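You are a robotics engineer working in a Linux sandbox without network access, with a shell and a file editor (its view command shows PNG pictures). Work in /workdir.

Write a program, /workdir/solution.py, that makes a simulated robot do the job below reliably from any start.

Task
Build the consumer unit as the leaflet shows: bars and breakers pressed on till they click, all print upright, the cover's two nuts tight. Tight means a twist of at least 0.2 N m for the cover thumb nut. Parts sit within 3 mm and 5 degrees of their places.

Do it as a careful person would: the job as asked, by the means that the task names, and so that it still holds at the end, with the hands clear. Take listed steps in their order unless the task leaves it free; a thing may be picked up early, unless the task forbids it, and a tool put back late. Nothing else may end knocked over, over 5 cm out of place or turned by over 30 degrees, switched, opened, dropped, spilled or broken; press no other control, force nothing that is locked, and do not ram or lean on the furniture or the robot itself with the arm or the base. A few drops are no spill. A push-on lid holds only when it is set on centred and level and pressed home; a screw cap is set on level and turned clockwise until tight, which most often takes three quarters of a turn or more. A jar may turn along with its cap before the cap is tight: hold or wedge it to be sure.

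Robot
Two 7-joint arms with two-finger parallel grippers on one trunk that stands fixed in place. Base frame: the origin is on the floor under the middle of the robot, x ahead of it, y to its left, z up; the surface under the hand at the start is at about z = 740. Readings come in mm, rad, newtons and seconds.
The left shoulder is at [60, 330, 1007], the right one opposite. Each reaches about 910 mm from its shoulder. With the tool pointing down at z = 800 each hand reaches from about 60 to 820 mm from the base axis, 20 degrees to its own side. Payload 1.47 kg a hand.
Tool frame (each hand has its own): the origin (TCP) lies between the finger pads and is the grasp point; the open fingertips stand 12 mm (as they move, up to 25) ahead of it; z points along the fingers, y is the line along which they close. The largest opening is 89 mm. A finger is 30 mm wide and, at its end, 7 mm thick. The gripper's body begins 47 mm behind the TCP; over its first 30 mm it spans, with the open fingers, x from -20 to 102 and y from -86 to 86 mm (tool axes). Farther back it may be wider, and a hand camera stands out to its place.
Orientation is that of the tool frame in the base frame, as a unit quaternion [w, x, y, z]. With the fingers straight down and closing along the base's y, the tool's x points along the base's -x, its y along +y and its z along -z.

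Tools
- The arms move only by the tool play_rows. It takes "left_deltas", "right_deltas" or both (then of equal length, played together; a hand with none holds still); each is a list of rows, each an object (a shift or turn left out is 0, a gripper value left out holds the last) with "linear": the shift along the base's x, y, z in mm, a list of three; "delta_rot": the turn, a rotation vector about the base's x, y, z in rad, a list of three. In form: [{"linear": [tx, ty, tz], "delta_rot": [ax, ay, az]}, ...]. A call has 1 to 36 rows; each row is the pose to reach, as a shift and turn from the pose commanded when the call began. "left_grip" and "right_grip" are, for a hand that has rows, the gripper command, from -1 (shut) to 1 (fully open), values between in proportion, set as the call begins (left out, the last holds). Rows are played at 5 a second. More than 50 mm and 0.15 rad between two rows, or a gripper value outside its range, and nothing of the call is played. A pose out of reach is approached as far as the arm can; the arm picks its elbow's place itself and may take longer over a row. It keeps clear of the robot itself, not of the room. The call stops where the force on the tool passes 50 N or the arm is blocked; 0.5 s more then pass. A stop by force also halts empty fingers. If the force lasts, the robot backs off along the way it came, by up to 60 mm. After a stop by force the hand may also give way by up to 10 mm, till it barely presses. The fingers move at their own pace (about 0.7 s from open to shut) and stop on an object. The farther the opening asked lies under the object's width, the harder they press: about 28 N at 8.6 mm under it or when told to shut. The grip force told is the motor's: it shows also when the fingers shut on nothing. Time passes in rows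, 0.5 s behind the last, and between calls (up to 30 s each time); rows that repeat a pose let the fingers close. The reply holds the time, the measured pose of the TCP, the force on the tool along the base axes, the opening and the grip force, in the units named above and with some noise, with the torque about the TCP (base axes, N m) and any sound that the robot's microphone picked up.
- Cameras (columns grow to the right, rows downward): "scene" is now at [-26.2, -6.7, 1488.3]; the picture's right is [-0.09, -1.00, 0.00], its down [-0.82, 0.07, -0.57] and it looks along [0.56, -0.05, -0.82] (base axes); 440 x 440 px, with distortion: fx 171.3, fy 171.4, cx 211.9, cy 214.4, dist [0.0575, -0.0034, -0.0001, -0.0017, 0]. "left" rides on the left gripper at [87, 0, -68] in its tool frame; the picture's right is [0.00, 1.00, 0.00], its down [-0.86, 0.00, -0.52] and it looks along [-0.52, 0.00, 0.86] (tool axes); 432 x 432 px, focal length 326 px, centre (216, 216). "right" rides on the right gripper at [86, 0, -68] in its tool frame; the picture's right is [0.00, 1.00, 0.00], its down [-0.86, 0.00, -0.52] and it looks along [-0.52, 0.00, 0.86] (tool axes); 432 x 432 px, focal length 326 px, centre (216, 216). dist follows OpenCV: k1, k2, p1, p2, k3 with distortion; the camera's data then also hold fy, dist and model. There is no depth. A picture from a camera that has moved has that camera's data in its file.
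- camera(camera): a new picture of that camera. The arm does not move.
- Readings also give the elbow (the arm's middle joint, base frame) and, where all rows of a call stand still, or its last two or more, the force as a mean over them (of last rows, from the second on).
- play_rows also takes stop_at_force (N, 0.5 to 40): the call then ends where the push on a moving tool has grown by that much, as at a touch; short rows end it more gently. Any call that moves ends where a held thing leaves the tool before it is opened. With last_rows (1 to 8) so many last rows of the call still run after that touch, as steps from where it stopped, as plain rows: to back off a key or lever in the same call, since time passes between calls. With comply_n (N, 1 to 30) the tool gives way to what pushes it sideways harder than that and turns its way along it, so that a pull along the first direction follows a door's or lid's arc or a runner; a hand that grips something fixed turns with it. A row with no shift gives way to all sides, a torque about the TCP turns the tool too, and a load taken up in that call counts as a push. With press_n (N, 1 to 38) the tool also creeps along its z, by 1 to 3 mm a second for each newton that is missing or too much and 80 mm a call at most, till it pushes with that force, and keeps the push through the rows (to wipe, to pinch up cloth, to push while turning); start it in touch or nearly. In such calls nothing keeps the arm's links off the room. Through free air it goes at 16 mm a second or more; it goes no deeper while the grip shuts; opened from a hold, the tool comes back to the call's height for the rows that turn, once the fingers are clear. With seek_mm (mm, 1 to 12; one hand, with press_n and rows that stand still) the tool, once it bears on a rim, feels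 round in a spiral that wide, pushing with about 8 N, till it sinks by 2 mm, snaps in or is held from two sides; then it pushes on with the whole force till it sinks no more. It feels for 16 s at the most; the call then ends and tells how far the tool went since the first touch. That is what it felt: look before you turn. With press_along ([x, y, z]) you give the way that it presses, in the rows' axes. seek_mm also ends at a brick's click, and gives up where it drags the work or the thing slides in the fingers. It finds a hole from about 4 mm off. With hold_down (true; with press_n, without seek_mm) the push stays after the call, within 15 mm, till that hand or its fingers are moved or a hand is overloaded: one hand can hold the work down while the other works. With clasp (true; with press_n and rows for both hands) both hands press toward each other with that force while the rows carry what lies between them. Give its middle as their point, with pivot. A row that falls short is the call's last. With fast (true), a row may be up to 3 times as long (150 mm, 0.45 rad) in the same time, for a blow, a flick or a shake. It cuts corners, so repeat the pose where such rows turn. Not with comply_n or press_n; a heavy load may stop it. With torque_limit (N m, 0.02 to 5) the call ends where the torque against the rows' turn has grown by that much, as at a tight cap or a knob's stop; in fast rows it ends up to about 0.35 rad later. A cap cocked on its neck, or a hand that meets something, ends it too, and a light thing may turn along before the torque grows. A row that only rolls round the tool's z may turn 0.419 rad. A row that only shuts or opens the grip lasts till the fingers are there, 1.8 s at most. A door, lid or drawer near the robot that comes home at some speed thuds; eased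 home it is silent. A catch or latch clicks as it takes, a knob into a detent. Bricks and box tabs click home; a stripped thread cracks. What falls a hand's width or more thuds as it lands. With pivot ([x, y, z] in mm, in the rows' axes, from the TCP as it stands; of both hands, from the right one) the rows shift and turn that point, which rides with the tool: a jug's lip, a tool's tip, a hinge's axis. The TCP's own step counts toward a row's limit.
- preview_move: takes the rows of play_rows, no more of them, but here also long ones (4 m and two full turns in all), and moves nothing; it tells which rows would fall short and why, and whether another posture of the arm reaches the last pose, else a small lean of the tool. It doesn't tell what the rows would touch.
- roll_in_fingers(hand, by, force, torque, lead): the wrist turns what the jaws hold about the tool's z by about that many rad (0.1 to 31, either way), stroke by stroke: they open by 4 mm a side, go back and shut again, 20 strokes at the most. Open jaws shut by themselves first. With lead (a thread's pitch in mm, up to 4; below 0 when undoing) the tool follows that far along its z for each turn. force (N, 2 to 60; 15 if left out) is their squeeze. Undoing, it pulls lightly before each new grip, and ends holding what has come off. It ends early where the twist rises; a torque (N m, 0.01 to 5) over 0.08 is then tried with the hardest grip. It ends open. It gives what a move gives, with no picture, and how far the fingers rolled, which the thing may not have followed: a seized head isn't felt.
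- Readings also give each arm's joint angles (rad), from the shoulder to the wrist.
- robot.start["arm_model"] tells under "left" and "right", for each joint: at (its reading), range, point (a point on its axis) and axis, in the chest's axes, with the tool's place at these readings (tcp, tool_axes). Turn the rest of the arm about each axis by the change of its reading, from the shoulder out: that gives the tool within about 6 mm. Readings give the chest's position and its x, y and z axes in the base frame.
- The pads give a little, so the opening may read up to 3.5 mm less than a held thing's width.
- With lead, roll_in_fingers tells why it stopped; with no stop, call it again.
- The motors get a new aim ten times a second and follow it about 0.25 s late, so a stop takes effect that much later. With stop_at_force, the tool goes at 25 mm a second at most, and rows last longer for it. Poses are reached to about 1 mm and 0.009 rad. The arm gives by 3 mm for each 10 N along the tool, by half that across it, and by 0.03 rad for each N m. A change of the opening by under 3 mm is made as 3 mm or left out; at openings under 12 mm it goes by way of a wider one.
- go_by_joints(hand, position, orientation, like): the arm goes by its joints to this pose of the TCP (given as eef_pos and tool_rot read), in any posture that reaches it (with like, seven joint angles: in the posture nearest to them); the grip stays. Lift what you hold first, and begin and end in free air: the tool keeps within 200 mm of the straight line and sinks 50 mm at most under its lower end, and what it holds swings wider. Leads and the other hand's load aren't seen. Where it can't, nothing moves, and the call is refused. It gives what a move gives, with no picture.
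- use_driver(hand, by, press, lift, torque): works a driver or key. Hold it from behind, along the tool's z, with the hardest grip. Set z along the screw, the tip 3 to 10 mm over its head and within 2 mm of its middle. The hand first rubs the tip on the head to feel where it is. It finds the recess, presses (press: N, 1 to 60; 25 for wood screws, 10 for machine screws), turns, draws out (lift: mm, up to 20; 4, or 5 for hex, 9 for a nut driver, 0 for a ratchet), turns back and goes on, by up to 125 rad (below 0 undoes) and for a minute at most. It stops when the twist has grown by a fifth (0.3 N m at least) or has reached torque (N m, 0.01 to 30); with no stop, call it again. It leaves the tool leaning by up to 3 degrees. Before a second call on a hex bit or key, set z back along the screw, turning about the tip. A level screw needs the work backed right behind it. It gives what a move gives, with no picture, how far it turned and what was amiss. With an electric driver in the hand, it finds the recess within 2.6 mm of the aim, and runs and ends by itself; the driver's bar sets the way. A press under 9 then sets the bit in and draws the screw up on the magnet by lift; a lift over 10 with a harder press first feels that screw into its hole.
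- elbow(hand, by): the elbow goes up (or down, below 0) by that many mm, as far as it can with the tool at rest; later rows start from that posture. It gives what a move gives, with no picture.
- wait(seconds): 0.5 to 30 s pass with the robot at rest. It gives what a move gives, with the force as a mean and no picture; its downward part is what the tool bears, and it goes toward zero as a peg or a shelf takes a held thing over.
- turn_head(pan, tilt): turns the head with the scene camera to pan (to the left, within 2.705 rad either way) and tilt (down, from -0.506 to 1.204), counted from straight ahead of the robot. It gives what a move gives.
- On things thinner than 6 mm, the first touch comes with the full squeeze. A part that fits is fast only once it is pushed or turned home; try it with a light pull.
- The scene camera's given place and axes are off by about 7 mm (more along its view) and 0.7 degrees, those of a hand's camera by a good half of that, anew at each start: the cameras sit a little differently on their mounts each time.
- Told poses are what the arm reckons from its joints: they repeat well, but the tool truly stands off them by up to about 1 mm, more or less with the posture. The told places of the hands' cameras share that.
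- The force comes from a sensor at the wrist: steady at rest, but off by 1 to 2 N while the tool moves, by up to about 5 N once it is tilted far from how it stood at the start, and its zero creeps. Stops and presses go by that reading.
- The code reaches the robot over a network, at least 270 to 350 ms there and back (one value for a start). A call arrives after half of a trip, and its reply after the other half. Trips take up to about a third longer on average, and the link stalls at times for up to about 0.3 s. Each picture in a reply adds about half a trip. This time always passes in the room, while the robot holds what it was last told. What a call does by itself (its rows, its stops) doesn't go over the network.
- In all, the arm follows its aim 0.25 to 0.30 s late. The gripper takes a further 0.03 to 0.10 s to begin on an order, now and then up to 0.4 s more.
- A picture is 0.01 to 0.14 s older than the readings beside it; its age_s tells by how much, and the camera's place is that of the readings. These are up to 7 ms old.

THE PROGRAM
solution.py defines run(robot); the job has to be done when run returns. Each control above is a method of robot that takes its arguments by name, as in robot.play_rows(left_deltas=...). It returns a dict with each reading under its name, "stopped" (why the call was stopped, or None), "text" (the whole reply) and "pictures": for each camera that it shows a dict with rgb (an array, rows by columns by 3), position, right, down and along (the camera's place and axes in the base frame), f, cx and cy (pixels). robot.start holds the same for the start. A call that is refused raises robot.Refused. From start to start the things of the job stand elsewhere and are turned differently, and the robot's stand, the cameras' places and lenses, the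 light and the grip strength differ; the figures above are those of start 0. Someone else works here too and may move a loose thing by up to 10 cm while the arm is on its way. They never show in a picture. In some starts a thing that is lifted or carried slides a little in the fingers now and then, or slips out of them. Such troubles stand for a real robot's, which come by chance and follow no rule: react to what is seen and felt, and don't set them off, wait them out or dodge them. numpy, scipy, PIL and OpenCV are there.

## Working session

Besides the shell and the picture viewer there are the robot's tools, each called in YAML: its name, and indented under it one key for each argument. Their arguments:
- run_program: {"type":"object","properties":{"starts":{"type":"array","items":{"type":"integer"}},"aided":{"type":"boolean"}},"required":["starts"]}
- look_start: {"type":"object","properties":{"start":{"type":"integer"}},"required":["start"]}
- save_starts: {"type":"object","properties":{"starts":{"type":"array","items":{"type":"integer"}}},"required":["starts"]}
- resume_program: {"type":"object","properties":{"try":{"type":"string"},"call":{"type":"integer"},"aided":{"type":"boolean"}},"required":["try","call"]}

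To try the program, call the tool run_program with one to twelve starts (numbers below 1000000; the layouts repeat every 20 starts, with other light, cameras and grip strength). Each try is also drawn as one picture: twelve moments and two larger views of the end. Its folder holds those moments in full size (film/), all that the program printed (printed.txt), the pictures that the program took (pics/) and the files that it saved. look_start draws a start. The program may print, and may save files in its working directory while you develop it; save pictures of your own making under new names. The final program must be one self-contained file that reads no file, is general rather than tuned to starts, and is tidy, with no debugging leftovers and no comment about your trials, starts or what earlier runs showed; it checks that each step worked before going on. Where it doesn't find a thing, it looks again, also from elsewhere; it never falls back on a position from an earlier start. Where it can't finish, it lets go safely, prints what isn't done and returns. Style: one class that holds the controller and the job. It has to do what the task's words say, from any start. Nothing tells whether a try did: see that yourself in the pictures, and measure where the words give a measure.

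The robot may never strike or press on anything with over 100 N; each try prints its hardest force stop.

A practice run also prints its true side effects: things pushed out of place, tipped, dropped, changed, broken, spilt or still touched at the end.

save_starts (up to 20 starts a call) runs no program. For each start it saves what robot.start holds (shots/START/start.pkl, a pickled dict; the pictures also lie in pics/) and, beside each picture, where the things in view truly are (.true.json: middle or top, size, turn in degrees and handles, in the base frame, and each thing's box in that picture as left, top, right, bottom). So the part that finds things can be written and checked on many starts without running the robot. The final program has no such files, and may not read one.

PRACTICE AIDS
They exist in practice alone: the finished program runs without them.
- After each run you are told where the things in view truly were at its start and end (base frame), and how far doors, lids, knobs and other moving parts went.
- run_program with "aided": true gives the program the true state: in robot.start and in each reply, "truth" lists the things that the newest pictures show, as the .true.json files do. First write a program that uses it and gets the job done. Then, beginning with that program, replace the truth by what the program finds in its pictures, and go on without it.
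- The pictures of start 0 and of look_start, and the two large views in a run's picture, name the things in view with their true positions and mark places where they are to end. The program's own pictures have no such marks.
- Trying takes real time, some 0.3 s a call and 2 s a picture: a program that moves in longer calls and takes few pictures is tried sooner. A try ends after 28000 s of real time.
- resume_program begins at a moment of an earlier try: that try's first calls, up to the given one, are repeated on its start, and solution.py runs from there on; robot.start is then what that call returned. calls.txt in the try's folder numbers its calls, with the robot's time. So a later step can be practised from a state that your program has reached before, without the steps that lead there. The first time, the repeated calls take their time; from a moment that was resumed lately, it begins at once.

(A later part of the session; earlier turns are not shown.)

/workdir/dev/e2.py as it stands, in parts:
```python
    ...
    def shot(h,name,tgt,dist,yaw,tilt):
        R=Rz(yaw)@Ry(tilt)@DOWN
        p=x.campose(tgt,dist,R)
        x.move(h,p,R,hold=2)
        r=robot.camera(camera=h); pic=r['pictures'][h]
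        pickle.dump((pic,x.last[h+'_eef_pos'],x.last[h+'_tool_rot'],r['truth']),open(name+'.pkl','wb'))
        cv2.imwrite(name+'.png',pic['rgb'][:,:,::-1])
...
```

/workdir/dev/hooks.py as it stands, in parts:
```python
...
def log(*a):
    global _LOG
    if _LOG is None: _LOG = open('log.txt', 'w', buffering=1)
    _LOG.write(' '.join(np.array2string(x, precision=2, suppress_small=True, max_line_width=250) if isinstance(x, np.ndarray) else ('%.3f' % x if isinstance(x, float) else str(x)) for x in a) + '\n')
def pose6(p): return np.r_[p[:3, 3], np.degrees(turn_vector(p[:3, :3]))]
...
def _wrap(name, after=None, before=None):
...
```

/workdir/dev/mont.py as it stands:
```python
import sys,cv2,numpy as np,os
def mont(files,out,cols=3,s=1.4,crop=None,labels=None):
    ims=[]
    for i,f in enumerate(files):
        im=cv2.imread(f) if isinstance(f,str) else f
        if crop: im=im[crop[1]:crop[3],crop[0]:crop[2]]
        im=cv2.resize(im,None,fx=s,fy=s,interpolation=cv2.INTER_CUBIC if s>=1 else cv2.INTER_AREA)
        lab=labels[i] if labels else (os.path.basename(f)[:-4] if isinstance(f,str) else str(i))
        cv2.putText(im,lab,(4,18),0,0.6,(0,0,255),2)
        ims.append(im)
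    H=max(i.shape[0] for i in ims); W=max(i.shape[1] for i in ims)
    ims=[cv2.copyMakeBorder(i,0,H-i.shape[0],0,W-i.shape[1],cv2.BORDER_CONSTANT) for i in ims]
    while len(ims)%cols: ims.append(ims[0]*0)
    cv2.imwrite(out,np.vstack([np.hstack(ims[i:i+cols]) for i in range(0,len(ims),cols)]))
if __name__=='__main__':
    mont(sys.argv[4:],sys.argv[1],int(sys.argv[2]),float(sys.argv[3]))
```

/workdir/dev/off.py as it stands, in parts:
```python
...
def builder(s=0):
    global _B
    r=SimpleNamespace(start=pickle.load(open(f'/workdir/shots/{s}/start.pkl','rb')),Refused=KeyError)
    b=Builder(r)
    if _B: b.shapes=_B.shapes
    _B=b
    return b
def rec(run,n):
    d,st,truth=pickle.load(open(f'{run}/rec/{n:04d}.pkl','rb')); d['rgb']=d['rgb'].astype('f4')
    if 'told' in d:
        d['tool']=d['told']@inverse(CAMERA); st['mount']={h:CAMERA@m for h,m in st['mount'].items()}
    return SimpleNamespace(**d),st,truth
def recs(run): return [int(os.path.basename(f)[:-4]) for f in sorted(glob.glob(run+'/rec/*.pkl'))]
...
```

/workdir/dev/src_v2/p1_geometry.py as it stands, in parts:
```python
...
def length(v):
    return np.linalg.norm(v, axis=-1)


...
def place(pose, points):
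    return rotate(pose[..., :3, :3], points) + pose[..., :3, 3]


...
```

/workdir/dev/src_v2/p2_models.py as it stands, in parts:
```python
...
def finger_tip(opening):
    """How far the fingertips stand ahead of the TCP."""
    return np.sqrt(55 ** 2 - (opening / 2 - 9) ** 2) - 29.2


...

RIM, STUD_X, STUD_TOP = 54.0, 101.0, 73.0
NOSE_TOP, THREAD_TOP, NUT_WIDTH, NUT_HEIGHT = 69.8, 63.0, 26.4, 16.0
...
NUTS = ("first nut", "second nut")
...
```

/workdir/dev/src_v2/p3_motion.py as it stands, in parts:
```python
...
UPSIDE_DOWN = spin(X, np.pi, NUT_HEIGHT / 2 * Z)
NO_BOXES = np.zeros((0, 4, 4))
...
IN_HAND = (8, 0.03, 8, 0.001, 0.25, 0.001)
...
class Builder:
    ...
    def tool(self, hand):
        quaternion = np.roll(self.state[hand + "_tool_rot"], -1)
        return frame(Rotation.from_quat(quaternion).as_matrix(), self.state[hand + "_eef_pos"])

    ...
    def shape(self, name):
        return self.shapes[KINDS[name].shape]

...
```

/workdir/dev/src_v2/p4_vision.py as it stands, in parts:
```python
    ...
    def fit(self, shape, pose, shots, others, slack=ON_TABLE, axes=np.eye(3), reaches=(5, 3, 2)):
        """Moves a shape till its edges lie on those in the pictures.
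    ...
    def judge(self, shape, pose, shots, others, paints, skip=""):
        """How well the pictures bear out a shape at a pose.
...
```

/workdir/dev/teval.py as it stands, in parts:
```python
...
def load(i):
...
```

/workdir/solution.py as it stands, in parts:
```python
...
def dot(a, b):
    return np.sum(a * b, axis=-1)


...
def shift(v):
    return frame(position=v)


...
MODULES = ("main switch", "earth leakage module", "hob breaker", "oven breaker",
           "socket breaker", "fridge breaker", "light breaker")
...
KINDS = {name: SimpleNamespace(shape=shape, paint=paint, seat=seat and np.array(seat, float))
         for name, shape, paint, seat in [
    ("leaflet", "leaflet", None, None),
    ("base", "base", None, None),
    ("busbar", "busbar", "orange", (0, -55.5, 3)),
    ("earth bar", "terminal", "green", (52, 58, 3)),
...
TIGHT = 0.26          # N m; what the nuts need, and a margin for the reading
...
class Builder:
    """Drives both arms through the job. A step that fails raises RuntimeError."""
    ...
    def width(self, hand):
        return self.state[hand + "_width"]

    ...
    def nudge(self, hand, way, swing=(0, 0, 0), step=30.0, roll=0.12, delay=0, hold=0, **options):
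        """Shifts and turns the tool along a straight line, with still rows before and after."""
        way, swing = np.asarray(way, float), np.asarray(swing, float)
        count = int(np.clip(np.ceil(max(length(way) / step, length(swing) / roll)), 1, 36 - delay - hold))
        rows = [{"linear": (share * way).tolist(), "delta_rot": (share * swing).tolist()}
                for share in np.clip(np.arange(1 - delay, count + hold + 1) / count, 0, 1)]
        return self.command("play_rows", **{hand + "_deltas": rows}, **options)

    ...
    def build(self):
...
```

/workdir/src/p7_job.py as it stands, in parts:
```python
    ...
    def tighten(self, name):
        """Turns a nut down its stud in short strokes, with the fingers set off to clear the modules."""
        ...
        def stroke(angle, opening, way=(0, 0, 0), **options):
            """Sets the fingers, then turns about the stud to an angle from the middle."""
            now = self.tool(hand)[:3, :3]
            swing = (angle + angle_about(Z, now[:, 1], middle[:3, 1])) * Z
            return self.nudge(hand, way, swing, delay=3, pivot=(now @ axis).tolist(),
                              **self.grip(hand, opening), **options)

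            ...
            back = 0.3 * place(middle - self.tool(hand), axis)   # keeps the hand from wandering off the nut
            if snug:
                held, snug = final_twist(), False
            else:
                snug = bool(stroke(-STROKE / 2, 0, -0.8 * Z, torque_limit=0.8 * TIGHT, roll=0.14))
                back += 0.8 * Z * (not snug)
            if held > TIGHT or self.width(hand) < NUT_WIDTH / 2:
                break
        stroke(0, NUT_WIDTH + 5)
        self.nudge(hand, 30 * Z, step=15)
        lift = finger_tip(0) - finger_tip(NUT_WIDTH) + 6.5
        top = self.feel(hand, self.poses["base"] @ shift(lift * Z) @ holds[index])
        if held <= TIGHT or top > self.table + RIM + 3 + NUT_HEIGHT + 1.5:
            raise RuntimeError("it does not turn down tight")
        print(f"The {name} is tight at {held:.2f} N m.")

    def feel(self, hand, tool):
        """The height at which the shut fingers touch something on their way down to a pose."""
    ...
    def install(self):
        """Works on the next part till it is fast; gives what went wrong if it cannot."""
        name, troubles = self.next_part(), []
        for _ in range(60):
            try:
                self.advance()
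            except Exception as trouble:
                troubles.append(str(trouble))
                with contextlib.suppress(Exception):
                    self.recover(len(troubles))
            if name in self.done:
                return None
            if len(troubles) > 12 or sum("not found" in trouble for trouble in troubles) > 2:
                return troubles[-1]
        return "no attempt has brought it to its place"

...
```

```bash
cd /workdir; cat mk.sh; ls dev; cat dev/hooks3_flip.txt; cat dev/hooks.py dev/hooks2.py; sed -n 1145,1301p solution.py
```

```text
#!/bin/sh
# mk.sh [final]: assemble solution.py from src/ (with the dev hooks unless "final")
cd /workdir
cat src/p*.py > solution.py
[ "$1" = final ] || cat dev/hooks.py >> solution.py
python -m py_compile solution.py && wc -l solution.py
base.py
basedet.py
bb.py
cal2.py
cams17.pkl
crop.py
det.py
dg.sh
e1.py
e2.py
e3.py
e4.py
e5.py
e6.py
e7.py
echo.py
ed.py
ends.py
final_v1.py
final_v2.py
final_v3.py
fing.py
fing2.py
flip.py
flip2.py
hist.py
hooks.py
hooks2.py
hooks3_chaos.txt
hooks3_drag.txt
hooks3_flip.txt
hooks3_lean.txt
insp.py
kin.py
lay.py
lg.sh
lookscore.py
mb.pkl
mb.py
mb2.py
mc.py
meas.py
mm.py
mont.py
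ncases.pkl
ncases.py
nutcol.py
nutdet.py
off.py
pa.py
pb.py
picks.py
postures.pkl
pr.sh
ptest.py
rect.py
reg.py
seats.py
seatstat.py
seq.py
sh.py
sheet.py
src_v1
src_v2
survscore.py
t1.py
t10.py
t11.py
t12.py
t13.py
t2.py
t3.py
t4.py
t5.py
t6.py
t7.py
t8.py
t9.py
tcases.pkl
tcases.py
tcases_old.pkl
tdbg.py
teval.py
tilts.py
tr.py
tumb.py
unrec.py
vt.py
# nut flip experiment
def dev_run(p):
    global PARTS
    PARTS = NUTS[:1]
    b = Builder(p); b.explore()
    if 'first nut' not in b.poses: b.search()
    b.laid['first nut'] = -Z; b.note('first nut', b.poses['first nut'])
    def tighten(self, name): log('WOULD TIGHTEN')
    Builder.tighten = tighten
    def after(s, r, t, name, pose):
        if name == 'first nut': log('    noted', pose6(s.poses[name]), 'up', float(s.poses[name][2, 2]), [(t['centre'], t['tilt']) for t in s.robot.truth or [] if 'nut' in t['name']])
    _wrap('note', after)
    b.build()


# ================= development hooks (not part of the final program) =================
import os as _os, pickle as _pickle, time as _time, traceback as _tb, sys as _sys
_LOG = None
def log(*a):
    global _LOG
    if _LOG is None: _LOG = open('log.txt', 'w', buffering=1)
    _LOG.write(' '.join(np.array2string(x, precision=2, suppress_small=True, max_line_width=250) if isinstance(x, np.ndarray) else ('%.3f' % x if isinstance(x, float) else str(x)) for x in a) + '\n')
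def pose6(p): return np.r_[p[:3, 3], np.degrees(turn_vector(p[:3, :3]))]
class _Proxy:
    def __init__(s, robot):
        s._r = robot; s.start = robot.start; s.Refused = robot.Refused; s.n = 0; s.truth = None; s.t = 0
    def __getattr__(s, name):
        f = getattr(s._r, name)
        def g(**kw):
            s.n += 1
            try: r = f(**kw)
            except s.Refused as e:
                log('  #%d' % s.n, name, 'REFUSED', str(e)[:200]); raise
            if 'truth' in r: s.truth = r['truth']
            if name == 'wait' and kw['seconds'] == 0.5: s.t = r['time_s']
            elif name != 'camera':
                h = kw.get('hand') or ('left' if 'left_deltas' in kw else 'right')
                d = ''
                if name == 'play_rows':
                    rows = kw[h + '_deltas']; d = '%dx %s %s' % (len(rows), np.round(rows[-1]['linear'], 1), np.round(rows[-1]['delta_rot'], 3))
                    d += ' ' + ' '.join('%s=%s' % (k, v if isinstance(v, bool) else np.round(v, 2)) for k, v in kw.items() if not k.endswith('_deltas'))
                ex = [l for l in r['text'].split('\n') if l and not l.startswith(('left_', 'right_', 'chest', 'head', 'time_s', 'left joints', 'right joints', 'truth'))]
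                s.t = r['time_s']
                if 'like' in kw and abs(np.array(kw['like']) - r[h + '_joint angles']).max() > 0.45: log('TROUBLE posture', np.array(kw['like']))
                log('  #%d t%.0f' % (s.n, r['time_s']), h[0], name[:4], d, '->', r[h + '_eef_pos'], 'F', r.get(h + '_mean force') or r[h + '_force'], 'T', r[h + '_wrist_torque'], 'w', r[h + '_width'], r[h + '_joint angles'] if name != 'play_rows' else '', ' | '.join(ex)[:300])
            return r
        return g
def _wrap(name, after=None, before=None):
    f = getattr(Builder, name, None)
    if f is None: return
    def g(self, *a, **k):
        if before: before(self, *a, **k)
        t = _time.process_time()
        try: r = f(self, *a, **k)
        finally: pass
        if after: after(self, r, _time.process_time() - t, *a, **k)
        return r
    setattr(Builder, name, g)
def snapshot(self):
    return {k: v for k, v in self.__dict__.items() if k not in ('robot', 'shapes', 'surveys')}
def _shot(self, shot, t, hand):
    _os.makedirs('rec', exist_ok=True)
    shot.n = self.robot.n
    d = dict(vars(shot)); d['rgb'] = d['rgb'].astype(np.uint8)
    st = snapshot(self); st['state'] = {k: v for k, v in st['state'].items() if k != 'pictures'}
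    _pickle.dump((d, st, self.robot.truth), open('rec/%04d.pkl' % shot.n, 'wb'))
    log('  #%d shot' % shot.n, hand)
_wrap('shoot', _shot)
_wrap('calibrate', lambda s, r, t, *a: log('calibrated cpu', t, 'table', s.table, 'base', pose6(s.poses['base']), 'L', pose6(inverse(CAMERA)@s.mount['left']), s.gains['left'], 'R', pose6(inverse(CAMERA)@s.mount['right']), s.gains['right']))
_wrap('detect', lambda s, r, t, names, shots, *a, **k: log('detect cpu', t, [x.n for x in shots], 'missing', [n for n in names if n not in s.poses], {n: np.round(pose6(s.poses[n])[:3]).tolist() for n in names if n in s.poses}))
exec(open('/workdir/dev/hooks2.py').read())
def run(robot):
    p = _Proxy(robot); t = _time.time()
    try:
        dev_run(p)
    except Exception:
        log(_tb.format_exc()); print(_tb.format_exc()[-600:])
    log('END sim %.0f real %.0f cpu %.0f calls %d' % (p.t, _time.time() - t, _time.process_time(), p.n))
def _measured(s, r, t, name, guesses, shots, slack, *a, **k):
    g = guesses[0]; d = inverse(g) @ r[0]
    if name == s._want or len(guesses) > 1 or r[1] < 0.4 and r[2] > 0.3 or name == 'base' or slack != NEAR_TABLE or np.linalg.norm(d[:3, 3]) > 2: log('    measure', name, len(guesses), 'score', float(r[1]), 'share', float(r[2]), 'moved', pose6(d), *(['cpu', t] if t > 0.3 else []))
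_wrap('measure', _measured)
Builder._want = None
def _begin(kind):
    def f(s, *a, **k):
        _os.makedirs('snap', exist_ok=True)
        st = snapshot(s); st['state'] = None
        _pickle.dump(st, open('snap/%04d.pkl' % s.robot.n, 'wb'))
        log('==', kind, '@%d' % s.robot.n, *[x for x in a if isinstance(x, str)], [h.name for h in s.held.values()])
    return f
for _n in ('pick', 'pass_on', 'search', 'fasten', 'explore', 'withdraw', 'look_over'): _wrap(_n, before=_begin(_n))
for _n in ('seat', 'hand_over', 'put_down', 'wiggle', 'drag', 'look_for', 'survey'): _wrap(_n, before=lambda s, *a, _n=_n, **k: log(' --', _n, *[x for x in a if isinstance(x, str)], *([a[1][:3, 3]] if _n == 'press' else [])))
def _planned(s, r, t, name):
    if not r: return log('    plan NONE')
    g = r[1]; T = s.poses[name] @ g.tools[0]
    log('    plan', r[0], 'w', float(g.widths[0]), 'lean', float(np.degrees(np.arccos(np.clip(-T[2, 2], -1, 1)))), 'tip', place(g.tools[0], finger_tip(g.widths[0]) * Z), 'cpu', t)
_wrap('plan_pick', _planned)
_wrap('fasten', lambda s, r, t, name: log('DONE', name, 't', float(s.robot.t)))
_wrap('close_on', lambda s, r, t, hand, name, grasp, *a: log('    gripped off', pose6(s.held[hand].pose @ grasp.tools[0]), 'traced', len(s.held[hand].shape.edges)))
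def _track(f):
    def g(s, hand):
        old = s.held[hand].pose; shot = f(s, hand); h = s.held[hand]
        log('    track', h.name, 'edges', float(s.judge(h.shape, shot.tool @ h.pose, [shot], s.others(h.name), [])[1]), *([] if np.allclose(old, h.pose) else ['SLID', pose6(inverse(old) @ h.pose)]))
        return shot
    return g
Builder.track = _track(Builder.track)
def _traced(name):
    f = getattr(Builder, name)
    def g(s, *a):
        try: return f(s, *a)
        except (RuntimeError, s.robot.Refused) as e: log('TROUBLE', name, str(e)[:150]); raise
        except Exception: log('TROUBLE BUG', _tb.format_exc()); raise
    setattr(Builder, name, g)
_traced('advance'); _traced('recover')
_wrap('press_till_click', lambda s, r, t, hand, name, tool: log('    pressed', name, name in s.clicked))
_wrap('detect_tumbled', lambda s, r, t, name, *a: log('    tumbled', name, 'cpu', t, pose6(s.poses[name]) if name in s.poses else 'NOT FOUND'))
def restore(p, run, n):
    """a Builder in the state that a run's newest snapshot up to call n holds"""
    import glob
    start = p.start; p.start = _pickle.load(open('/workdir/shots/0/start.pkl', 'rb'))
    b = Builder(p); p.start = start
    f = [f for f in sorted(glob.glob('/workdir/runs/%s/snap/*.pkl' % run)) if int(f[-8:-4]) <= n][-1]
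    b.__dict__.update(_pickle.load(open(f, 'rb'))); b.state = start; p.n = n
    for h in b.held.values(): h.doubts = getattr(h, 'doubts', 0)
    if not isinstance(b.placed, dict): b.placed = {}; b.calibrated = True
    done, b.done = b.done, []
    for d in done: b.count_as_done(d)
    if not isinstance(b.clicked, set): b.clicked = set(); b.unsure = False
    b.__dict__.setdefault('ruled_out', [])
    return b
def dev_run(p):
    Builder(p).build()
if _os.path.exists('/workdir/dev/hooks3.py'): exec(open('/workdir/dev/hooks3.py').read())
    def sighting(self, names, pose, shots, slack, reaches):
        """A guessed pose after fitting, with a score for each of some things of one shape."""
        shape, others = self.shape(names[0]), self.solids()
        pose = self.fit(shape, pose, shots, others, slack, reaches=reaches)
        share, edges, match = self.judge(shape, pose, shots, others, {KINDS[name].paint for name in names})
        scores = {name: min(1, 2 * share) * edges * match[KINDS[name].paint] for name in names}
        return SimpleNamespace(pose=pose, boxes=pose @ shape.boxes, scores=scores)

    def sightings(self, names, shots, views, area):
        """The poses in which things of one shape seem to rest on the table."""
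        shape, paints = self.shape(names[0]), {KINDS[name].paint for name in names}
        guesses = [pose for rest in shape.rests
                   for _, pose in self.propose(shape, rest, paints, views, area, 5 + len(names))]
        if shape.box_edges and shape.twins == 1:
            guesses += [pose @ spin(Z, np.pi) for pose in guesses if pose[2, 2] > 0.9]
        reaches = (8, 5, 3, 2) if shape.radius > 100 else (4, 3, 2)
        return [self.sighting(names, pose, shots, ON_TABLE, reaches) for pose in guesses]

    def note(self, name, pose):
        self.poses[name] = pose
        self.lost.pop(name, None)
        if self.on_table(name):
            self.spots.append(place(pose, self.shape(name).centre)[:2])

    def detect(self, names, shots, area, least=FAIR_FIT):
        """Finds things that rest on the table, the large ones first, and notes their poses.

        A weak sighting of a small part only tells where to look for it more closely.
        """
        area = np.array(area, float)
        for keys in (["base"], ["leaflet"], ["cover"], ["busbar", "terminal", "double", "single", "nut"]):
            weights, found = [self.view_weights(shot, self.solids()) for shot in shots], []
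            views = functools.cache(functools.partial(self.overhead, shots, weights, area))
            for key in keys:
                wanted = [name for name in names if KINDS[name].shape == key]
                if wanted:
                    found += self.sightings(wanted, shots, views, area)
            taken, distinct = self.solids(), []
            for seen in sorted(found, key=lambda seen: -max(seen.scores.values())):
                if (max(seen.scores.values()) > (GOOD_FIT if among(seen.pose, self.ruled_out) else min(least, POOR_FIT))
                        and clearance(seen.boxes, taken) > -2.5):
                    taken = np.concatenate([taken, seen.boxes])
                    distinct.append(seen)
            scores = np.array([[seen.scores.get(name, 0) for seen in distinct] for name in names])
            for i, j in zip(*linear_sum_assignment(scores, maximize=True)):
                small = self.shape(names[i]).radius < 100
                if scores[i, j] > (GOOD_FIT if small else least):
                    self.note(names[i], distinct[j].pose)
                elif scores[i, j] > POOR_FIT and small and self.lost[names[i]] is None:
                    self.lost[names[i]] = distinct[j].pose[:3, 3]

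    def detect_tumbled(self, name, shots, area):
        """Finds a part that has come to rest anyhow, also on or in other things."""
        shape, area, solids = self.shape(name), np.array(area, float), self.solids()
        support = np.concatenate([solids, [box(0, 1500, -1200, 1200, 0, self.table)]])

        @functools.cache
        def views(height, cell):
            return self.overhead(shots, [self.view_weights(shot, solids, height) for shot in shots], area, height, cell)

        def gap(pose):
            return abs(clearance(pose @ shape.boxes, support))

        rests, reaches = (ASKEW, (16, 12, 8)) if name == "cover" else (ANYHOW, (8,))
        guesses, found = [], []
        for rest in rests:
            proposed = self.propose(shape, rest, [KINDS[name].paint], views, area, 6, (0, 12, 24, 42, 60, 72))
            guesses += leading([(score, pose) for score, pose in proposed if gap(pose) < 8], shape.centre, 15, 0.5, 5)
        if name in MODULES:
            on_rail = [self.poses["base"] @ frame(turn(Y, tilt), KINDS[name].seat * (0, 1, 1) + (x, 0, 10 * abs(tilt)))
                       for x in range(-72, 73, 6) for tilt in (-0.4, 0, 0.4)]
            guesses += [pose for pose in on_rail if gap(pose) < 8]
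        for _ in range(3):
            for guess in guesses:
                seen = self.sighting([name], guess, shots, TUMBLED, reaches + CLOSING_IN)
                doubt = 0.1 * max(gap(seen.pose) - 3, 0) + 0.15 * among(seen.pose, self.mistaken)
                found.append((seen.scores[name] - doubt, seen.pose))
            guesses = [self.nudged(pose, self.random.normal(0, [4] * 3 + [8 / shape.radius] * 3), np.eye(3),
                                   place(pose, shape.centre)) for pose in 6 * leading(found, shape.centre, 8, 0.5, 6)]
        score, pose = max(found, key=lambda pair: pair[0], default=(0, None))
        if score > 0.4:
            flat = self.sighting([name], self.laid_flat(shape, pose), shots, ON_TABLE, CLOSING_IN)
            self.note(name, flat.pose if flat.scores[name] > score - 0.1 and gap(flat.pose) < 1 else pose)

    def explore(self):
        """Finds the base and the leaflet, calibrates the cameras on the base and finds the parts."""
        self.poses, self.table, self.mount = {}, TABLE, dict.fromkeys(HANDS, CAMERA)
        shots = self.survey()
        self.balance(shots)
        self.detect(["base", "leaflet"], shots, WORKSPACE, ROUGH_FIT)
        if "base" not in self.poses:
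            raise RuntimeError("the base is not found")
        close = [shot for hand in HANDS[::-1] for shot in self.look_at(hand, place(self.poses["base"], 20 * Z), 270, 4)]
        self.calibrate(shots + close)
        for hand in HANDS:
            views = [shot for shot in close if shot.hand == hand]
            if self.judge(self.shapes["base"], self.poses["base"], views, NO_BOXES, [])[1] < GOOD_FIT and views:
                raise RuntimeError("the views of the base do not agree")
        self.calibrated = True
        self.poses.pop("leaflet", None)
        self.lost = {name: None for name in KINDS if name != "base"}
        self.detect(list(self.lost), shots, WORKSPACE)

    def free_hand(self, target):
        """Opens the empty hand that is better placed to look at a point."""
        hand = min((hand for hand in HANDS if hand not in self.held),
                   key=lambda hand: abs(length(self.arms[hand].points[0] - target) - 450))
        self.open_to(hand, FULL_OPENING)
        return hand

    def look_for(self, name, point):
        """Looks for a thing round about a point: in its place, on the table, or lying anyhow."""
        target = np.array([point[0], point[1], self.table])
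        shots = self.look_at(self.free_hand(target), target, 340, 3, leans=(0.1, 0.35))
        if not shots:
            return
        if name == self.next_part() and "base" in self.poses:
            seats = [seat for seat in self.seats(name)[:2] if self.stands(name, seat, shots)]
            if seats:
                self.placed[name] = seats[0]
                del self.lost[name]
        self.review(shots, list(self.poses))
        for other in list(self.lost):
            if self.lost[other] is not None and length(self.lost[other][:2] - target[:2]) < 150 or other == name:
                self.detect([other], shots, (target[:2] - 250, target[:2] + 250), GOOD_FIT)
        if name in self.lost and name in PARTS and "base" in self.poses:
            self.detect_tumbled(name, shots, (target[:2] - 190, target[:2] + 190))

    def follow_leads(self):
        """Looks closely wherever a lost thing was, or seems to be."""
        for _ in range(8):
            name, point = next((lead for lead in self.lost.items() if lead[1] is not None), (None, None))
            if name:
                self.look_for(name, point)
            if name in self.lost:
                self.lost[name] = None
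                self.ruled_out.append(point)

    def search(self):
        """Looks for the lost things where they were, then all over the table, then in and on the base and the cover."""
        name = self.next_part()
        self.follow_leads()
        for _ in range(2):
            if self.lost:
                shots = self.survey()
                self.review(shots, list(self.poses))
                self.detect(list(self.lost), shots, WORKSPACE)
                self.follow_leads()
        for holder in ("base", "cover"):
            if name in self.lost and holder in self.poses:
                self.look_for(name, self.poses[holder][:3, 3])
        if name in self.lost:
            self.detect_tumbled(name, shots, WORKSPACE)
        missing, self.lost = [other for other in ("base", name) if other in self.lost], {}
        if missing:
            raise RuntimeError(f"the {missing[0]} is not found")
```

```bash
cd /workdir && cat dev/unrec.py dev/off.py dev/echo.py; sed -n 799,958p solution.py
```

```text
"""shots from the pictures of an unaided run"""
from off import *
import json
def pic(run,n):
    f=glob.glob(f'/workdir/runs/{run}/pics/{n:03d}_*.png')[0]; hand='left' if 'left' in f else 'right'
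    j=json.load(open(f[:-3]+'json')); rgb=cv2.imread(f)[:,:,::-1].copy()
    cam=frame(squared(np.array([j['right'],j['down'],j['along']]).T),j['position'])
    return SimpleNamespace(hand=hand,rgb=rgb.astype('f4'),tool=cam@inverse(CAMERA),blockers=cam@inverse(CAMERA)@gripper_boxes(89)[:8],
        lens=np.array([[j['f'],0,j['cx']-.5],[0,j['f'],j['cy']-.5],[0,0,1]]),level=max(np.percentile(rgb.max(-1),90),1.0))
def nums(run): return sorted(int(os.path.basename(f).split('_')[0]) for f in glob.glob(f'/workdir/runs/{run}/pics/*.png'))
"""offline access to the program's code and to recorded runs"""
import os; os.environ['OMP_NUM_THREADS']=os.environ['OPENBLAS_NUM_THREADS']='1'
import sys,pickle,glob,time
sys.path.insert(0,'/workdir/dev')
from mont import mont
exec(compile(''.join(open(f).read() for f in sorted(glob.glob('/workdir/src/p*.py'))),'/workdir/solution.py','exec'))
np.set_printoptions(precision=2,suppress=True,linewidth=200)
def pose6(p): return np.r_[p[:3, 3], np.degrees(turn_vector(p[:3, :3]))]
log=lambda *a:None
_B=None
def builder(s=0):
    global _B
    r=SimpleNamespace(start=pickle.load(open(f'/workdir/shots/{s}/start.pkl','rb')),Refused=KeyError)
    b=Builder(r)
    if _B: b.shapes=_B.shapes
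    _B=b
    return b
def rec(run,n):
    d,st,truth=pickle.load(open(f'{run}/rec/{n:04d}.pkl','rb')); d['rgb']=d['rgb'].astype('f4')
    if 'told' in d:
        d['tool']=d['told']@inverse(CAMERA); st['mount']={h:CAMERA@m for h,m in st['mount'].items()}
    return SimpleNamespace(**d),st,truth
def recs(run): return [int(os.path.basename(f)[:-4]) for f in sorted(glob.glob(run+'/rec/*.pkl'))]
def rundir(s): return sorted(glob.glob(f'/workdir/runs/*_start{s}'))[-1]
def overlay(b,shot,items,s=2):
    im=cv2.resize(shot.rgb.astype(np.uint8)[:,:,::-1].copy(),None,fx=s,fy=s,interpolation=cv2.INTER_CUBIC)
    if not items: return im
    sol=np.concatenate([p@sh.boxes for sh,p in items])
    for sh,p in items:
        P=place(p,sh.edges); P=P[b.in_sight(shot,P,sol)]
        for u in b.project(shot,P)[0]: cv2.circle(im,tuple(int(v) for v in ((u+.5)*s-.5)*16),12,(255,0,255),-1,cv2.LINE_AA,4)
    return im
def items(b):
    it=[(b.shape(n),p) for n,p in b.poses.items()]
    return it+[(b.shape(v.name),b.tool(h)@v.pose) for h,v in b.held.items()]
from off import *
b=builder(); FR={'busbar':'busbar','earth bar':'earth terminal','neutral bar':'neutral'}
res={}
for run in sys.argv[1:]:
  run='/workdir/runs/'+run
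  for n in recs(run):
    shot,st,truth=rec(run,n)
    if not st.get('calibrated') or 'base' not in st['poses'] or len(st['done'])>2: continue
    b.__dict__.update(st); done=list(b.done); b.done=done[:-1]; b.shapes['base']=base_shape()
    if done: b.count_as_done(done[-1])
    for name in BARS:
        if name in b.placed: g=b.poses['base']@b.placed[name]@shift(2*Z); slack=IN_SEAT
        elif name in b.poses and name==b.next_part(): g=b.poses[name]; slack=b.slack(name)
        else: continue
        p,s,share=b.measure(name,[g],[shot],slack)
        if share<0.25 or s<0.3: continue
        d=9 if name=='busbar' else 11
        e=[b.measure(name,[p@shift(x*X)],[shot],slack) for x in (d,-d)]
        e=[x for x in e if length(x[0][:3,3]-p[:3,3])>4]
        if not e: continue
        q,se,_=max(e,key=lambda f:f[1])
        t=[t for t in truth if FR[name] in t['name']]
        if not t: continue
        err=[length(place(x,(0,0,13.5))-t[0]['centre']) for x in (p,q)]
        if (se-s>-0.05)==(err[0]<err[1]): print(run[-12:],n,name,round(s,2),round(se,2),round(share,2),np.round(err,1),name in b.placed)
        res.setdefault((name=='busbar',err[0]<err[1]),[]).append(round(float(se-s),2))
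for k,v in res.items(): print('busbar' if k[0] else 'terminal','first right' if k[1] else 'ECHO right',len(v),sorted(v)[::-1][:12] if k[1] else sorted(v))
    # ------------------------------------------------------------ seeing

    def shoot(self, hand):
        """A picture with the tool's pose and the parts of the robot that may block the view."""
        self.command("wait", seconds=0.5)
        picture = self.robot.camera(camera=hand)["pictures"][hand]
        rgb, f, other = np.asarray(picture["rgb"], np.uint8), picture["f"], OTHER[hand]
        blockers = [self.tool(hand) @ gripper_boxes(self.width(hand))[:8],
                    self.tool(other) @ gripper_boxes(self.width(other)), self.forward(other, self.joints(other))[1]]
        return SimpleNamespace(
            hand=hand, rgb=rgb.astype("f4"), tool=self.tool(hand), blockers=np.concatenate(blockers),
            lens=np.array([[f, 0, picture["cx"] - 0.5], [0, f, picture["cy"] - 0.5], [0, 0, 1]]),
            level=max(np.percentile(rgb.max(-1), 90), 1.0))

    def camera(self, shot):
        return shot.tool @ self.mount[shot.hand]

    def project(self, shot, points):
        """The pixels of points, and their depths."""
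        camera = self.camera(shot)
        rays = (points - camera[:3, 3]) @ camera[:3, :3] @ shot.lens.T
        return rays[..., :2] / np.maximum(rays[..., 2:], 1), rays[..., 2]

    def in_sight(self, shot, points, solids):
        """Which points lie in the picture with neither the solids nor the robot before them."""
        pixels, depth = self.project(shot, points)
        seen = (depth > 20) & (pixels > 4).all(1) & (pixels < shot.rgb.shape[0] - 5).all(1)
        eye = self.camera(shot)[:3, 3]
        seen[seen] = ~hidden(points[seen], eye, solids)
        seen[seen] = ~hidden(points[seen], eye, shot.blockers, skin=-1.8)
        return seen

    @staticmethod
    def sample(shot, pixels):
        pixels = np.asarray(pixels, np.float32)
        flat = pixels.reshape(len(pixels), -1, 2)
        colours = cv2.remap(shot.rgb, flat, None, cv2.INTER_LINEAR, borderMode=cv2.BORDER_REPLICATE)
        return colours.reshape(pixels.shape[:-1] + (3,))

    def balanced(self, shot, colours):
        """Colours without the camera's cast, on a scale where the picture's bright parts are 1."""
        return colours * (self.gains[shot.hand] / shot.level).astype("f4")

    def likeness(self, colours, material):
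        """How well balanced colours match a material, from 0 to 1; brass may also glint."""
        low, high = np.float32(COLOURS[material]).T
        hsv = cv2.cvtColor(colours.reshape(1, -1, 3), cv2.COLOR_RGB2HSV)[0]
        off = hsv - (low + high) / 2
        off[:, 0] = ((off[:, 0] + 180) % 360 - 180) * (hsv[:, 1] > 0.14)
        off = np.maximum(abs(off) - (high - low) / 2, 0) / np.float32((0.3 * (high - low)[0], 0.07, 0.07))
        match = np.exp(-0.5 * dot(off, off)).reshape(colours.shape[:-1])
        return np.maximum(match, self.likeness(colours, "glint")) if material == "brass" else match

    def find_edges(self, shot, points, ways, reach):
        """For points on model edges, the picture's nearest strong edge within a reach in pixels.

        Gives the edges' normals in the picture, the offsets along them and the contrasts.
        """
        pixels = self.project(shot, points)[0]
        along = unit(self.project(shot, points + 0.1 * ways)[0] - pixels)
        normals = along[:, ::-1] * (1, -1)
        steps = np.arange(-reach - 1, reach + 1.01, 0.5)
        across = pixels[:, None] + normals[:, None] * steps[:, None]
        profile = sum(self.sample(shot, across + k * along[:, None]) for k in (-1.2, 0, 1.2)) / 3
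        slope = length(profile[:, 2:] - profile[:, :-2])
        before, at, after = slope[:, :-2], slope[:, 1:-1], slope[:, 2:]
        steps = steps[2:-2]
        merit = np.sqrt(at) * (at >= before) * (at >= after) * np.exp(-0.5 * (steps / reach) ** 2)
        best = np.arange(len(points)), merit.argmax(1)
        bend = np.minimum(before[best] - 2 * at[best] + after[best], -1e-6)
        offsets = steps[best[1]] + 0.25 * np.clip((before[best] - after[best]) / bend, -1, 1)
        contrast = (merit[best] > 0) * at[best] / (profile.mean((1, 2)) + 0.25 * shot.level)
        return normals, offsets, contrast

    def edge_equations(self, shot, points, ways, reach):
        """Robustly weighted edge offsets, and their change per mm that each point moves."""
        normals, offsets, contrast = self.find_edges(shot, points, ways, reach)
        pixels = self.project(shot, points)[0]
        rates = np.stack([dot(self.project(shot, points + 0.01 * axis)[0] - pixels, normals) / 0.01
                          for axis in (X, Y, Z)], 1)
        weights = np.clip((contrast - 0.03) / 0.09, 0, 1)
        return rates, offsets, weights

    @staticmethod
    def solve(rows, offsets, weights, reach, prior, drift):
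        """One robust least-squares step, drawn back by the prior against the drift so far."""
        step = np.zeros(rows.shape[1])
        for scale in (reach, reach / 2.5, reach / 5):
            trust = weights / (1 + ((offsets - rows @ step) / scale) ** 2) ** 2
            normal = (rows.T * trust) @ rows + np.diag(prior)
            step = np.linalg.solve(normal, (rows.T * trust) @ offsets - prior * drift)
        return step

    @staticmethod
    def motion_rows(rates, points, axes, pivot):
        """The offsets' change with a shift along, and a turn about, axes through a pivot."""
        return np.hstack([rates @ axes, np.cross(points - pivot, rates) @ axes])

    @staticmethod
    def nudged(pose, step, axes, pivot):
        angle = axes @ step[3:]
        return shift(axes @ step[:3]) @ spin(unit(angle), length(angle), pivot) @ pose

    def fit(self, shape, pose, shots, others, slack=ON_TABLE, axes=np.eye(3), reaches=(5, 3, 2)):
        """Moves a shape till its edges lie on those in the pictures.

        `slack` tells how far it may be off along and about the axes; `others` may hide it.
        """
        drift, seen = np.zeros(6), None
        for reach in reaches:
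            points, ways = place(pose, shape.edges), rotate(pose[:3, :3], shape.edge_ways)
            if seen is None or reach == reaches[-1]:
                solids = np.concatenate([pose @ shape.boxes, others])
                seen = [self.in_sight(shot, points, solids) for shot in shots]
            found = [(points[s],) + self.edge_equations(shot, points[s], ways[s], reach)
                     for shot, s in zip(shots, seen) if s.any()]
            if not found:
                break
            points, rates, offsets, weights = map(np.concatenate, zip(*found))
            pivot = place(pose, shape.centre)
            step = self.solve(self.motion_rows(rates, points, axes, pivot), offsets, weights,
                              reach, np.asarray(slack) ** -2.0, drift)
            pose, drift = self.nudged(pose, step, axes, pivot), drift + step
        return pose

    def judge(self, shape, pose, shots, others, paints, skip=""):
        """How well the pictures bear out a shape at a pose.

        Gives the share of it in view, the share of its edges found and, for each paint,
        how well its colours match, without those of a material to skip.
        """
        solids = np.concatenate([pose @ shape.boxes, others])
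        points, ways = place(pose, shape.edges), rotate(pose[:3, :3], shape.edge_ways)
        faces, normals = place(pose, shape.faces), rotate(pose[:3, :3], shape.normals)
        hits, colours, materials, share, confirmed = [], [], [], 0.0, np.zeros(len(points))
        for shot in shots:
            eye = self.camera(shot)[:3, 3]
            seen = self.in_sight(shot, points, solids)
            if seen.sum() < 8:
                continue
            share = max(share, seen.sum() / (~hidden(points, eye, pose @ shape.boxes)).sum())
            _, offsets, contrast = self.find_edges(shot, points[seen], ways[seen], 2)
            hits.append(np.clip((contrast - 0.03) / 0.05, 0, 1) * np.exp(-0.5 * (offsets / 0.9) ** 2))
            confirmed[seen] = np.maximum(confirmed[seen], hits[-1])
            seen = (dot(unit(eye - faces), normals) > 0.35) & (shape.materials != skip)
            seen[seen] = self.in_sight(shot, faces[seen], solids)
            if seen.any():
                colours.append(self.balanced(shot, self.sample(shot, self.project(shot, faces[seen])[0])))
                materials.append(shape.materials[seen])
        if not colours:
            return 0.0, 0.0, dict.fromkeys(paints, 0.0)
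        colours, materials = np.concatenate(colours), np.concatenate(materials)
        match, (shown, counts) = {}, np.unique(materials, return_counts=True)
        least = np.where((shown == "paint") & (counts < 6), 0.25, 0.01)   # a sliver of paint is easily missed
        for paint in paints:
            fits = [self.likeness(colours[materials == m], paint if m == "paint" else m).mean() for m in shown]
            match[paint] = np.exp(np.log(np.maximum(fits, least)).mean())
            if paint and "paint" not in materials:
                match[paint] *= 0.5
        return share, (confirmed if shape.whole else np.concatenate(hits)).mean(), match
```

```bash
cd /workdir && cat > dev/nutheld.py <<'E'
from off import *
b=builder(); sh=b.shape('first nut'); out=[]
for run in sorted(glob.glob('/workdir/runs/0[23]*')):
  if not os.path.isdir(run+'/rec') or int(os.path.basename(run)[:3])<27: continue
  ns=recs(run)
  for n in ns[-60:] if os.path.basename(run)[:3] in('027','030','035') else ns:
    try: shot,st,truth=rec(run,n)
    except Exception: continue
    h=st.get('held',{}).get(shot.hand)
    if not h or h.name not in NUTS or not truth: continue
    pose=shot.tool@h.pose; c=place(pose,(0,0,8))
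    t=[t for t in truth if 'nut' in t['name'] and 'centre' in t and length(np.array(t['centre'])-c)<8]
    if not t: continue
    out.append((os.path.basename(run),n,shot,{k:st[k] for k in('mount','gains','table')},h.pose,t[0]))
pickle.dump(out,open('/tmp/nutheld.pkl','wb')); print(len(out)); print(out[0][-1])
for o in out:
    up=(o[2].tool@o[4])[2,2]; tilt=o[5].get('tilt',0)
    if abs(tilt)>30 or up<0.8: print(o[0],o[1],round(up,2),tilt)
E
timeout 550 python dev/nutheld.py | cut -c1-300 | head -90
```

```text
319
{'name': 'cover thumb nut', 'centre': [718.0, -405.0, 840.0], 'size': [27.0, 25.0, 16.0], 'yaw': 180.0, 'tilt': 0, 'foot_top_z': [832.0, 848.0]}
028_start122 1382 -0.09 90
028_start126 899 -1.0 0
028_start130 1011 1.0 180
028_start130 1014 1.0 180
028_start130 1017 1.0 179
029_start140 80 -1.0 0
029_start140 110 -0.0 90
029_start140 139 -0.02 90
029_start140 143 1.0 178
029_start140 146 1.0 178
029_start141 77 -1.0 1
029_start141 112 -0.05 90
029_start141 116 1.0 177
029_start141 119 1.0 176
029_start141 188 -0.03 90
029_start142 74 -0.99 4
029_start142 104 -0.07 90
029_start142 134 -0.03 90
029_start142 138 1.0 178
029_start142 141 1.0 179
029_start142 201 -0.02 90
029_start142 231 -0.05 90
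029_start142 293 0.14 90
029_start142 321 -0.03 90
029_start143 67 -1.0 0
029_start143 96 -0.05 90
029_start143 100 1.0 177
029_start143 103 1.0 177
029_start143 142 0.05 90
029_start144 77 -1.0 0
029_start144 192 -0.99 180
029_start144 219 -1.0 180
029_start144 248 0.04 90
029_start145 80 -0.98 5
029_start145 111 -0.04 90
029_start145 117 1.0 178
029_start145 120 1.0 178
029_start145 183 0.12 90
029_start145 213 -0.02 90
031_start167 1191 -0.04 90
031_start167 1219 0.04 90
031_start169 1059 0.02 90
032_start170 1301 1.0 180
032_start170 1304 1.0 180
032_start170 1307 1.0 180
032_start170 1374 -0.99 180
032_start170 1407 -0.07 90
032_start170 1435 -0.22 90
032_start170 1520 0.12 90
032_start170 1548 -0.03 90
034_start172 65 -1.0 0
034_start172 97 -0.04 90
034_start172 101 1.0 178
034_start172 104 1.0 178
034_start172 284 -0.0 90
034_start174 69 -1.0 0
034_start175 74 -1.0 0
034_start175 104 -0.13 90
034_start175 110 1.0 171
034_start175 114 1.0 170
```

```bash
cd /workdir && cat > dev/nutheld2.py <<'E'
from off import *
b=builder(); sh=b.shape('first nut'); out=pickle.load(open('/tmp/nutheld.pkl','rb'))
res=[]; ims=[]
for run,n,shot,st,hp,t in out:
    b.__dict__.update(st); pose=shot.tool@hp; up=pose[2,2]; tu=np.cos(np.radians(t.get('tilt',0)))
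    if abs(up)<0.7 or abs(tu)<0.7: continue
    right=up*tu>0
    sc=[]
    for g in (pose,pose@UPSIDE_DOWN):
        p=b.fit(sh,g,[shot],NO_BOXES,IN_HAND,shot.tool[:3,:3],(3,2,2))
        sc.append(b.judge(sh,p,[shot],NO_BOXES,[])[1])
    truly_up=tu>0
    s_up,s_down=(sc if up>0 else sc[::-1])
    res.append((truly_up,s_up-s_down,s_up,s_down,run,n,abs(hp[2,2])))
for k in (True,False):
    r=sorted([x for x in res if x[0]==k],key=lambda x:x[1]*(1 if k else -1))
    print('truly up' if k else 'truly DOWN',len(r),np.percentile([x[1] for x in r],[0,5,25,50,75,95,100]))
    for x in r[:14]: print('  %.2f %.2f %.2f %s %d lean %.2f'%x[1:])
E
timeout 550 python dev/nutheld2.py
```

```text
truly up 269 [-0.11 -0.03  0.1   0.15  0.2   0.26  0.3 ]
  -0.11 0.66 0.77 027_start87 802 lean 1.00
  -0.08 0.72 0.80 027_start113 965 lean 0.97
  -0.07 0.67 0.74 034_start172 288 lean 0.50
  -0.07 0.67 0.74 034_start172 292 lean 0.50
  -0.06 0.69 0.75 032_start164 1294 lean 1.00
  -0.06 0.69 0.75 027_start93 820 lean 0.97
  -0.06 0.73 0.79 029_start141 77 lean 0.71
  -0.05 0.66 0.72 034_start173 94 lean 0.97
  -0.05 0.56 0.61 029_start142 74 lean 0.58
  -0.04 0.67 0.71 027_start113 968 lean 0.97
  -0.03 0.48 0.51 032_start170 1462 lean 0.48
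  -0.03 0.66 0.68 030_start159 868 lean 1.00
  -0.03 0.26 0.29 029_start145 80 lean 0.85
  -0.03 0.78 0.81 029_start143 67 lean 0.43
truly DOWN 23 [-0.24 -0.21 -0.14 -0.08 -0.03  0.04  0.06]
  0.06 0.76 0.70 029_start141 119 lean 0.49
  0.04 0.80 0.76 034_start172 101 lean 0.50
  0.01 0.71 0.70 029_start145 117 lean 0.69
  0.00 0.75 0.75 034_start172 104 lean 0.50
  -0.01 0.33 0.34 034_start175 114 lean 0.55
  -0.02 0.76 0.79 029_start142 141 lean 0.72
  -0.03 0.67 0.70 029_start145 120 lean 0.69
  -0.05 0.75 0.79 029_start142 138 lean 0.72
  -0.06 0.80 0.85 029_start141 116 lean 0.49
  -0.06 0.80 0.86 029_start143 100 lean 0.47
  -0.07 0.47 0.54 034_start175 110 lean 0.55
  -0.08 0.75 0.83 029_start143 103 lean 0.47
  -0.09 0.76 0.85 029_start140 143 lean 0.52
  -0.11 0.60 0.71 029_start144 192 lean 0.88
```

```bash
cd /workdir && cp -r src dev/src_v3 && cat dev/ed.py && sed -n 668,720p solution.py && python - <<'E'
import sys; sys.path.insert(0,'/workdir/dev')
p='/workdir/src/p7_job.py'; s=open(p).read()
def sub(a,b):
    global s
    assert s.count(a)==1,(s.count(a),a); s=s.replace(a,b)
sub('''    def tighten(self, name):
        """Turns a nut down its stud in short strokes, with the fingers set off to clear the modules."""
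''','''    def tighten(self, name):
        """Turns a nut down tight. One that is down and keeps spinning has slid over the thread upside down."""
        for _ in range(2):
            twist, down = self.turn_down(name)
            if down and twist > TIGHT:
                return print(f"The {name} is tight at {twist:.2f} N m.")
            if not down or twist > TIGHT / 3:
                raise RuntimeError("it does not turn down tight")
        self.poses[name] = self.poses["base"] @ shift((COVER_TOP - THREAD_TOP) * Z) @ self.placed.pop(name) @ UPSIDE_DOWN
        raise RuntimeError("it is upside down")

    def turn_down(self, name):
        """Turns a nut down its stud in short strokes, with the fingers set off to clear the modules.

        Gives the twist that it holds, and whether it is down on the cover.
        """
''')
sub('''        stroke(0, NUT_WIDTH + 5)
        self.nudge(hand, 30 * Z, step=15)
        lift = finger_tip(0) - finger_tip(NUT_WIDTH) + 6.5
        top = self.feel(hand, self.poses["base"] @ shift(lift * Z) @ holds[index])
        if held <= TIGHT or top > self.table + RIM + 3 + NUT_HEIGHT + 1.5:
            raise RuntimeError("it does not turn down tight")
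        print(f"The {name} is tight at {held:.2f} N m.")
''','''        slipped = self.width(hand) < NUT_WIDTH / 2
        stroke(0, NUT_WIDTH + 5)
        self.nudge(hand, 30 * Z, step=15)
        if slipped:
            raise RuntimeError("the fingers have slipped off it")
        lift = finger_tip(0) - finger_tip(NUT_WIDTH) + 6.5
        top = self.feel(hand, self.poses["base"] @ shift(lift * Z) @ holds[index])
        return held, top < self.table + COVER_TOP + NUT_HEIGHT + 1.5
''')
sub('''                troubles.append(str(trouble))
''','''                troubles.append(str(trouble))
                print(f"Setback with the {name}: {trouble}.")
''')
open(p,'w').write(s)
p='/workdir/src/p2_models.py'; s=open(p).read()
sub("RIM, STUD_X, STUD_TOP = 54.0, 101.0, 73.0","RIM, COVER_TOP, STUD_X, STUD_TOP = 54.0, 57.0, 101.0, 73.0")
open(p,'w').write(s)
E
awk 'length>120{print FILENAME": "FNR": "length}' src/*.py
```

```text
import glob
P={k:glob.glob(f'/workdir/src/p{k}*')[0] for k in range(1,8)}
def sub(k,a,b,n=1):
    f=P.get(k,k); s=open(f).read(); assert a in s,(f,a); open(f,'w').write(s.replace(a,b) if n==0 else s.replace(a,b,n))
def between(k,a,b,new):
    """replace from the start of a up to the start of b (None: the end)"""
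    f=P.get(k,k); s=open(f).read(); i=s.index(a); j=len(s) if b is None else s.index(b,i+1); open(f,'w').write(s[:i]+new+s[j:])
    # ------------------------------------------------------------ moving

    def command(self, control, **arguments):
        """Calls one of the robot's controls and tells why it was stopped, if it was."""
        self.state = getattr(self.robot, control)(**arguments)
        if any(line.startswith("heard") and ("snap" in line or "click" in line)
               for line in self.state["text"].splitlines()):
            self.clicked.add(self.next_part())
        self.check_grips()
        return self.state["stopped"]

    def nudge(self, hand, way, swing=(0, 0, 0), step=30.0, roll=0.12, delay=0, hold=0, **options):
        """Shifts and turns the tool along a straight line, with still rows before and after."""
        way, swing = np.asarray(way, float), np.asarray(swing, float)
        count = int(np.clip(np.ceil(max(length(way) / step, length(swing) / roll)), 1, 36 - delay - hold))
        rows = [{"linear": (share * way).tolist(), "delta_rot": (share * swing).tolist()}
                for share in np.clip(np.arange(1 - delay, count + hold + 1) / count, 0, 1)]
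        return self.command("play_rows", **{hand + "_deltas": rows}, **options)

    def glide(self, hand, goal, gain=1.0, **options):
        now = self.tool(hand)
        way, swing = goal[:3, 3] - now[:3, 3], turn_vector(goal[:3, :3] @ now[:3, :3].T)
        return self.nudge(hand, gain * way, gain * swing, **options)

    def settle(self, hand, goal, point=(0, 0, 0), within=0.35):
        """Corrects the tool's pose till a point that rides with it is at its goal."""
        for _ in range(5):
            distance, angle = apart(self.tool(hand), goal, point)
            if distance < within and angle < 0.02 * within:
                break
            self.glide(hand, goal, 1.0 if distance > 2 else 0.8, step=10, hold=1)
        if apart(self.tool(hand), goal, point)[0] > 2.5:
            raise RuntimeError("the hand does not get to its place")

    @staticmethod
    def grip(hand, opening):
        return {hand + "_grip": float(np.clip(2 * opening / FULL_OPENING - 1, -1, 1))}

    def open_to(self, hand, opening):
        self.nudge(hand, (0, 0, 0), **self.grip(hand, opening))

    def grips(self, hand, grasp):
        """Whether the fingers stand at a grasp's width, less what the pads give."""
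        return abs(self.width(hand) - grasp.widths[0] + 1) < 3

    def check_grips(self):
        """Raises if a part has left the fingers, and notes where to look for it."""
        for hand, held in list(self.held.items()):
            if self.width(hand) < 3:
                self.lost[held.name] = self.tool(hand)[:3, 3]
                del self.held[hand]
                raise RuntimeError("it slipped out of the fingers")

src/p7_job.py: 287: 121
```

```bash
cd /workdir && python - <<'E'
import sys; sys.path.insert(0,'/workdir/dev')
from ed import *
sub(7,'''        self.poses[name] = self.poses["base"] @ shift((COVER_TOP - THREAD_TOP) * Z) @ self.placed.pop(name) @ UPSIDE_DOWN
''','''        seat = self.poses["base"] @ self.placed.pop(name)
        self.poses[name] = shift((COVER_TOP - THREAD_TOP) * Z) @ seat @ UPSIDE_DOWN
''')
E
cat > dev/hooks3.py <<'E'
# experiment: a nut is turned over and left upside down on its stud
def dev_run(p):
    global PARTS
    which = NUTS[int(_os.getcwd()[-1]) % 2]
    PARTS = ("cover", which)
    b = Builder(p); nut = b.shape(which); echoes = nut.echoes; nut.echoes = ()
    E = SimpleNamespace(armed=True, up=-Z)
    def after_note(s, r, t, name, pose):
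        if name == which:
            if E.armed and dot(s.poses[name][:3, 2], E.up) < 0: s.poses[name] = s.poses[name] @ UPSIDE_DOWN
            log('    noted', pose6(s.poses[name]), 'up', float(s.poses[name][2, 2]), [(t['centre'], t['tilt']) for t in s.robot.truth or [] if 'nut' in t['name']])
    def after_let_go(s, r, t, *a, **k):
        if r[0] == which: E.up = r[1][:3, 2]
    def before_turn(s, name):
        log('TURN_DOWN', [(t['centre'], t['tilt']) for t in s.robot.truth or [] if 'nut' in t['name']])
        E.armed = False; nut.echoes = echoes
    def after_done(s, r, t, name, *a):
        s.shapes['base'].boxes = np.concatenate([s.shapes['base'].boxes] + [shift(KINDS[m].seat) @ s.shape(m).boxes for m in MODULES])
    _wrap('note', after_note); _wrap('let_go', after_let_go); _wrap('count_as_done', after_done)
    _wrap('turn_down', lambda s, r, t, name: log('TURNED', float(r[0]), r[1]), before_turn)
    mistook = Builder.mistook
    Builder.mistook = staticmethod(lambda held, half: None if E.armed else mistook(held, half))
    b.build()
E
./mk.sh
```

```text
2150 solution.py
```

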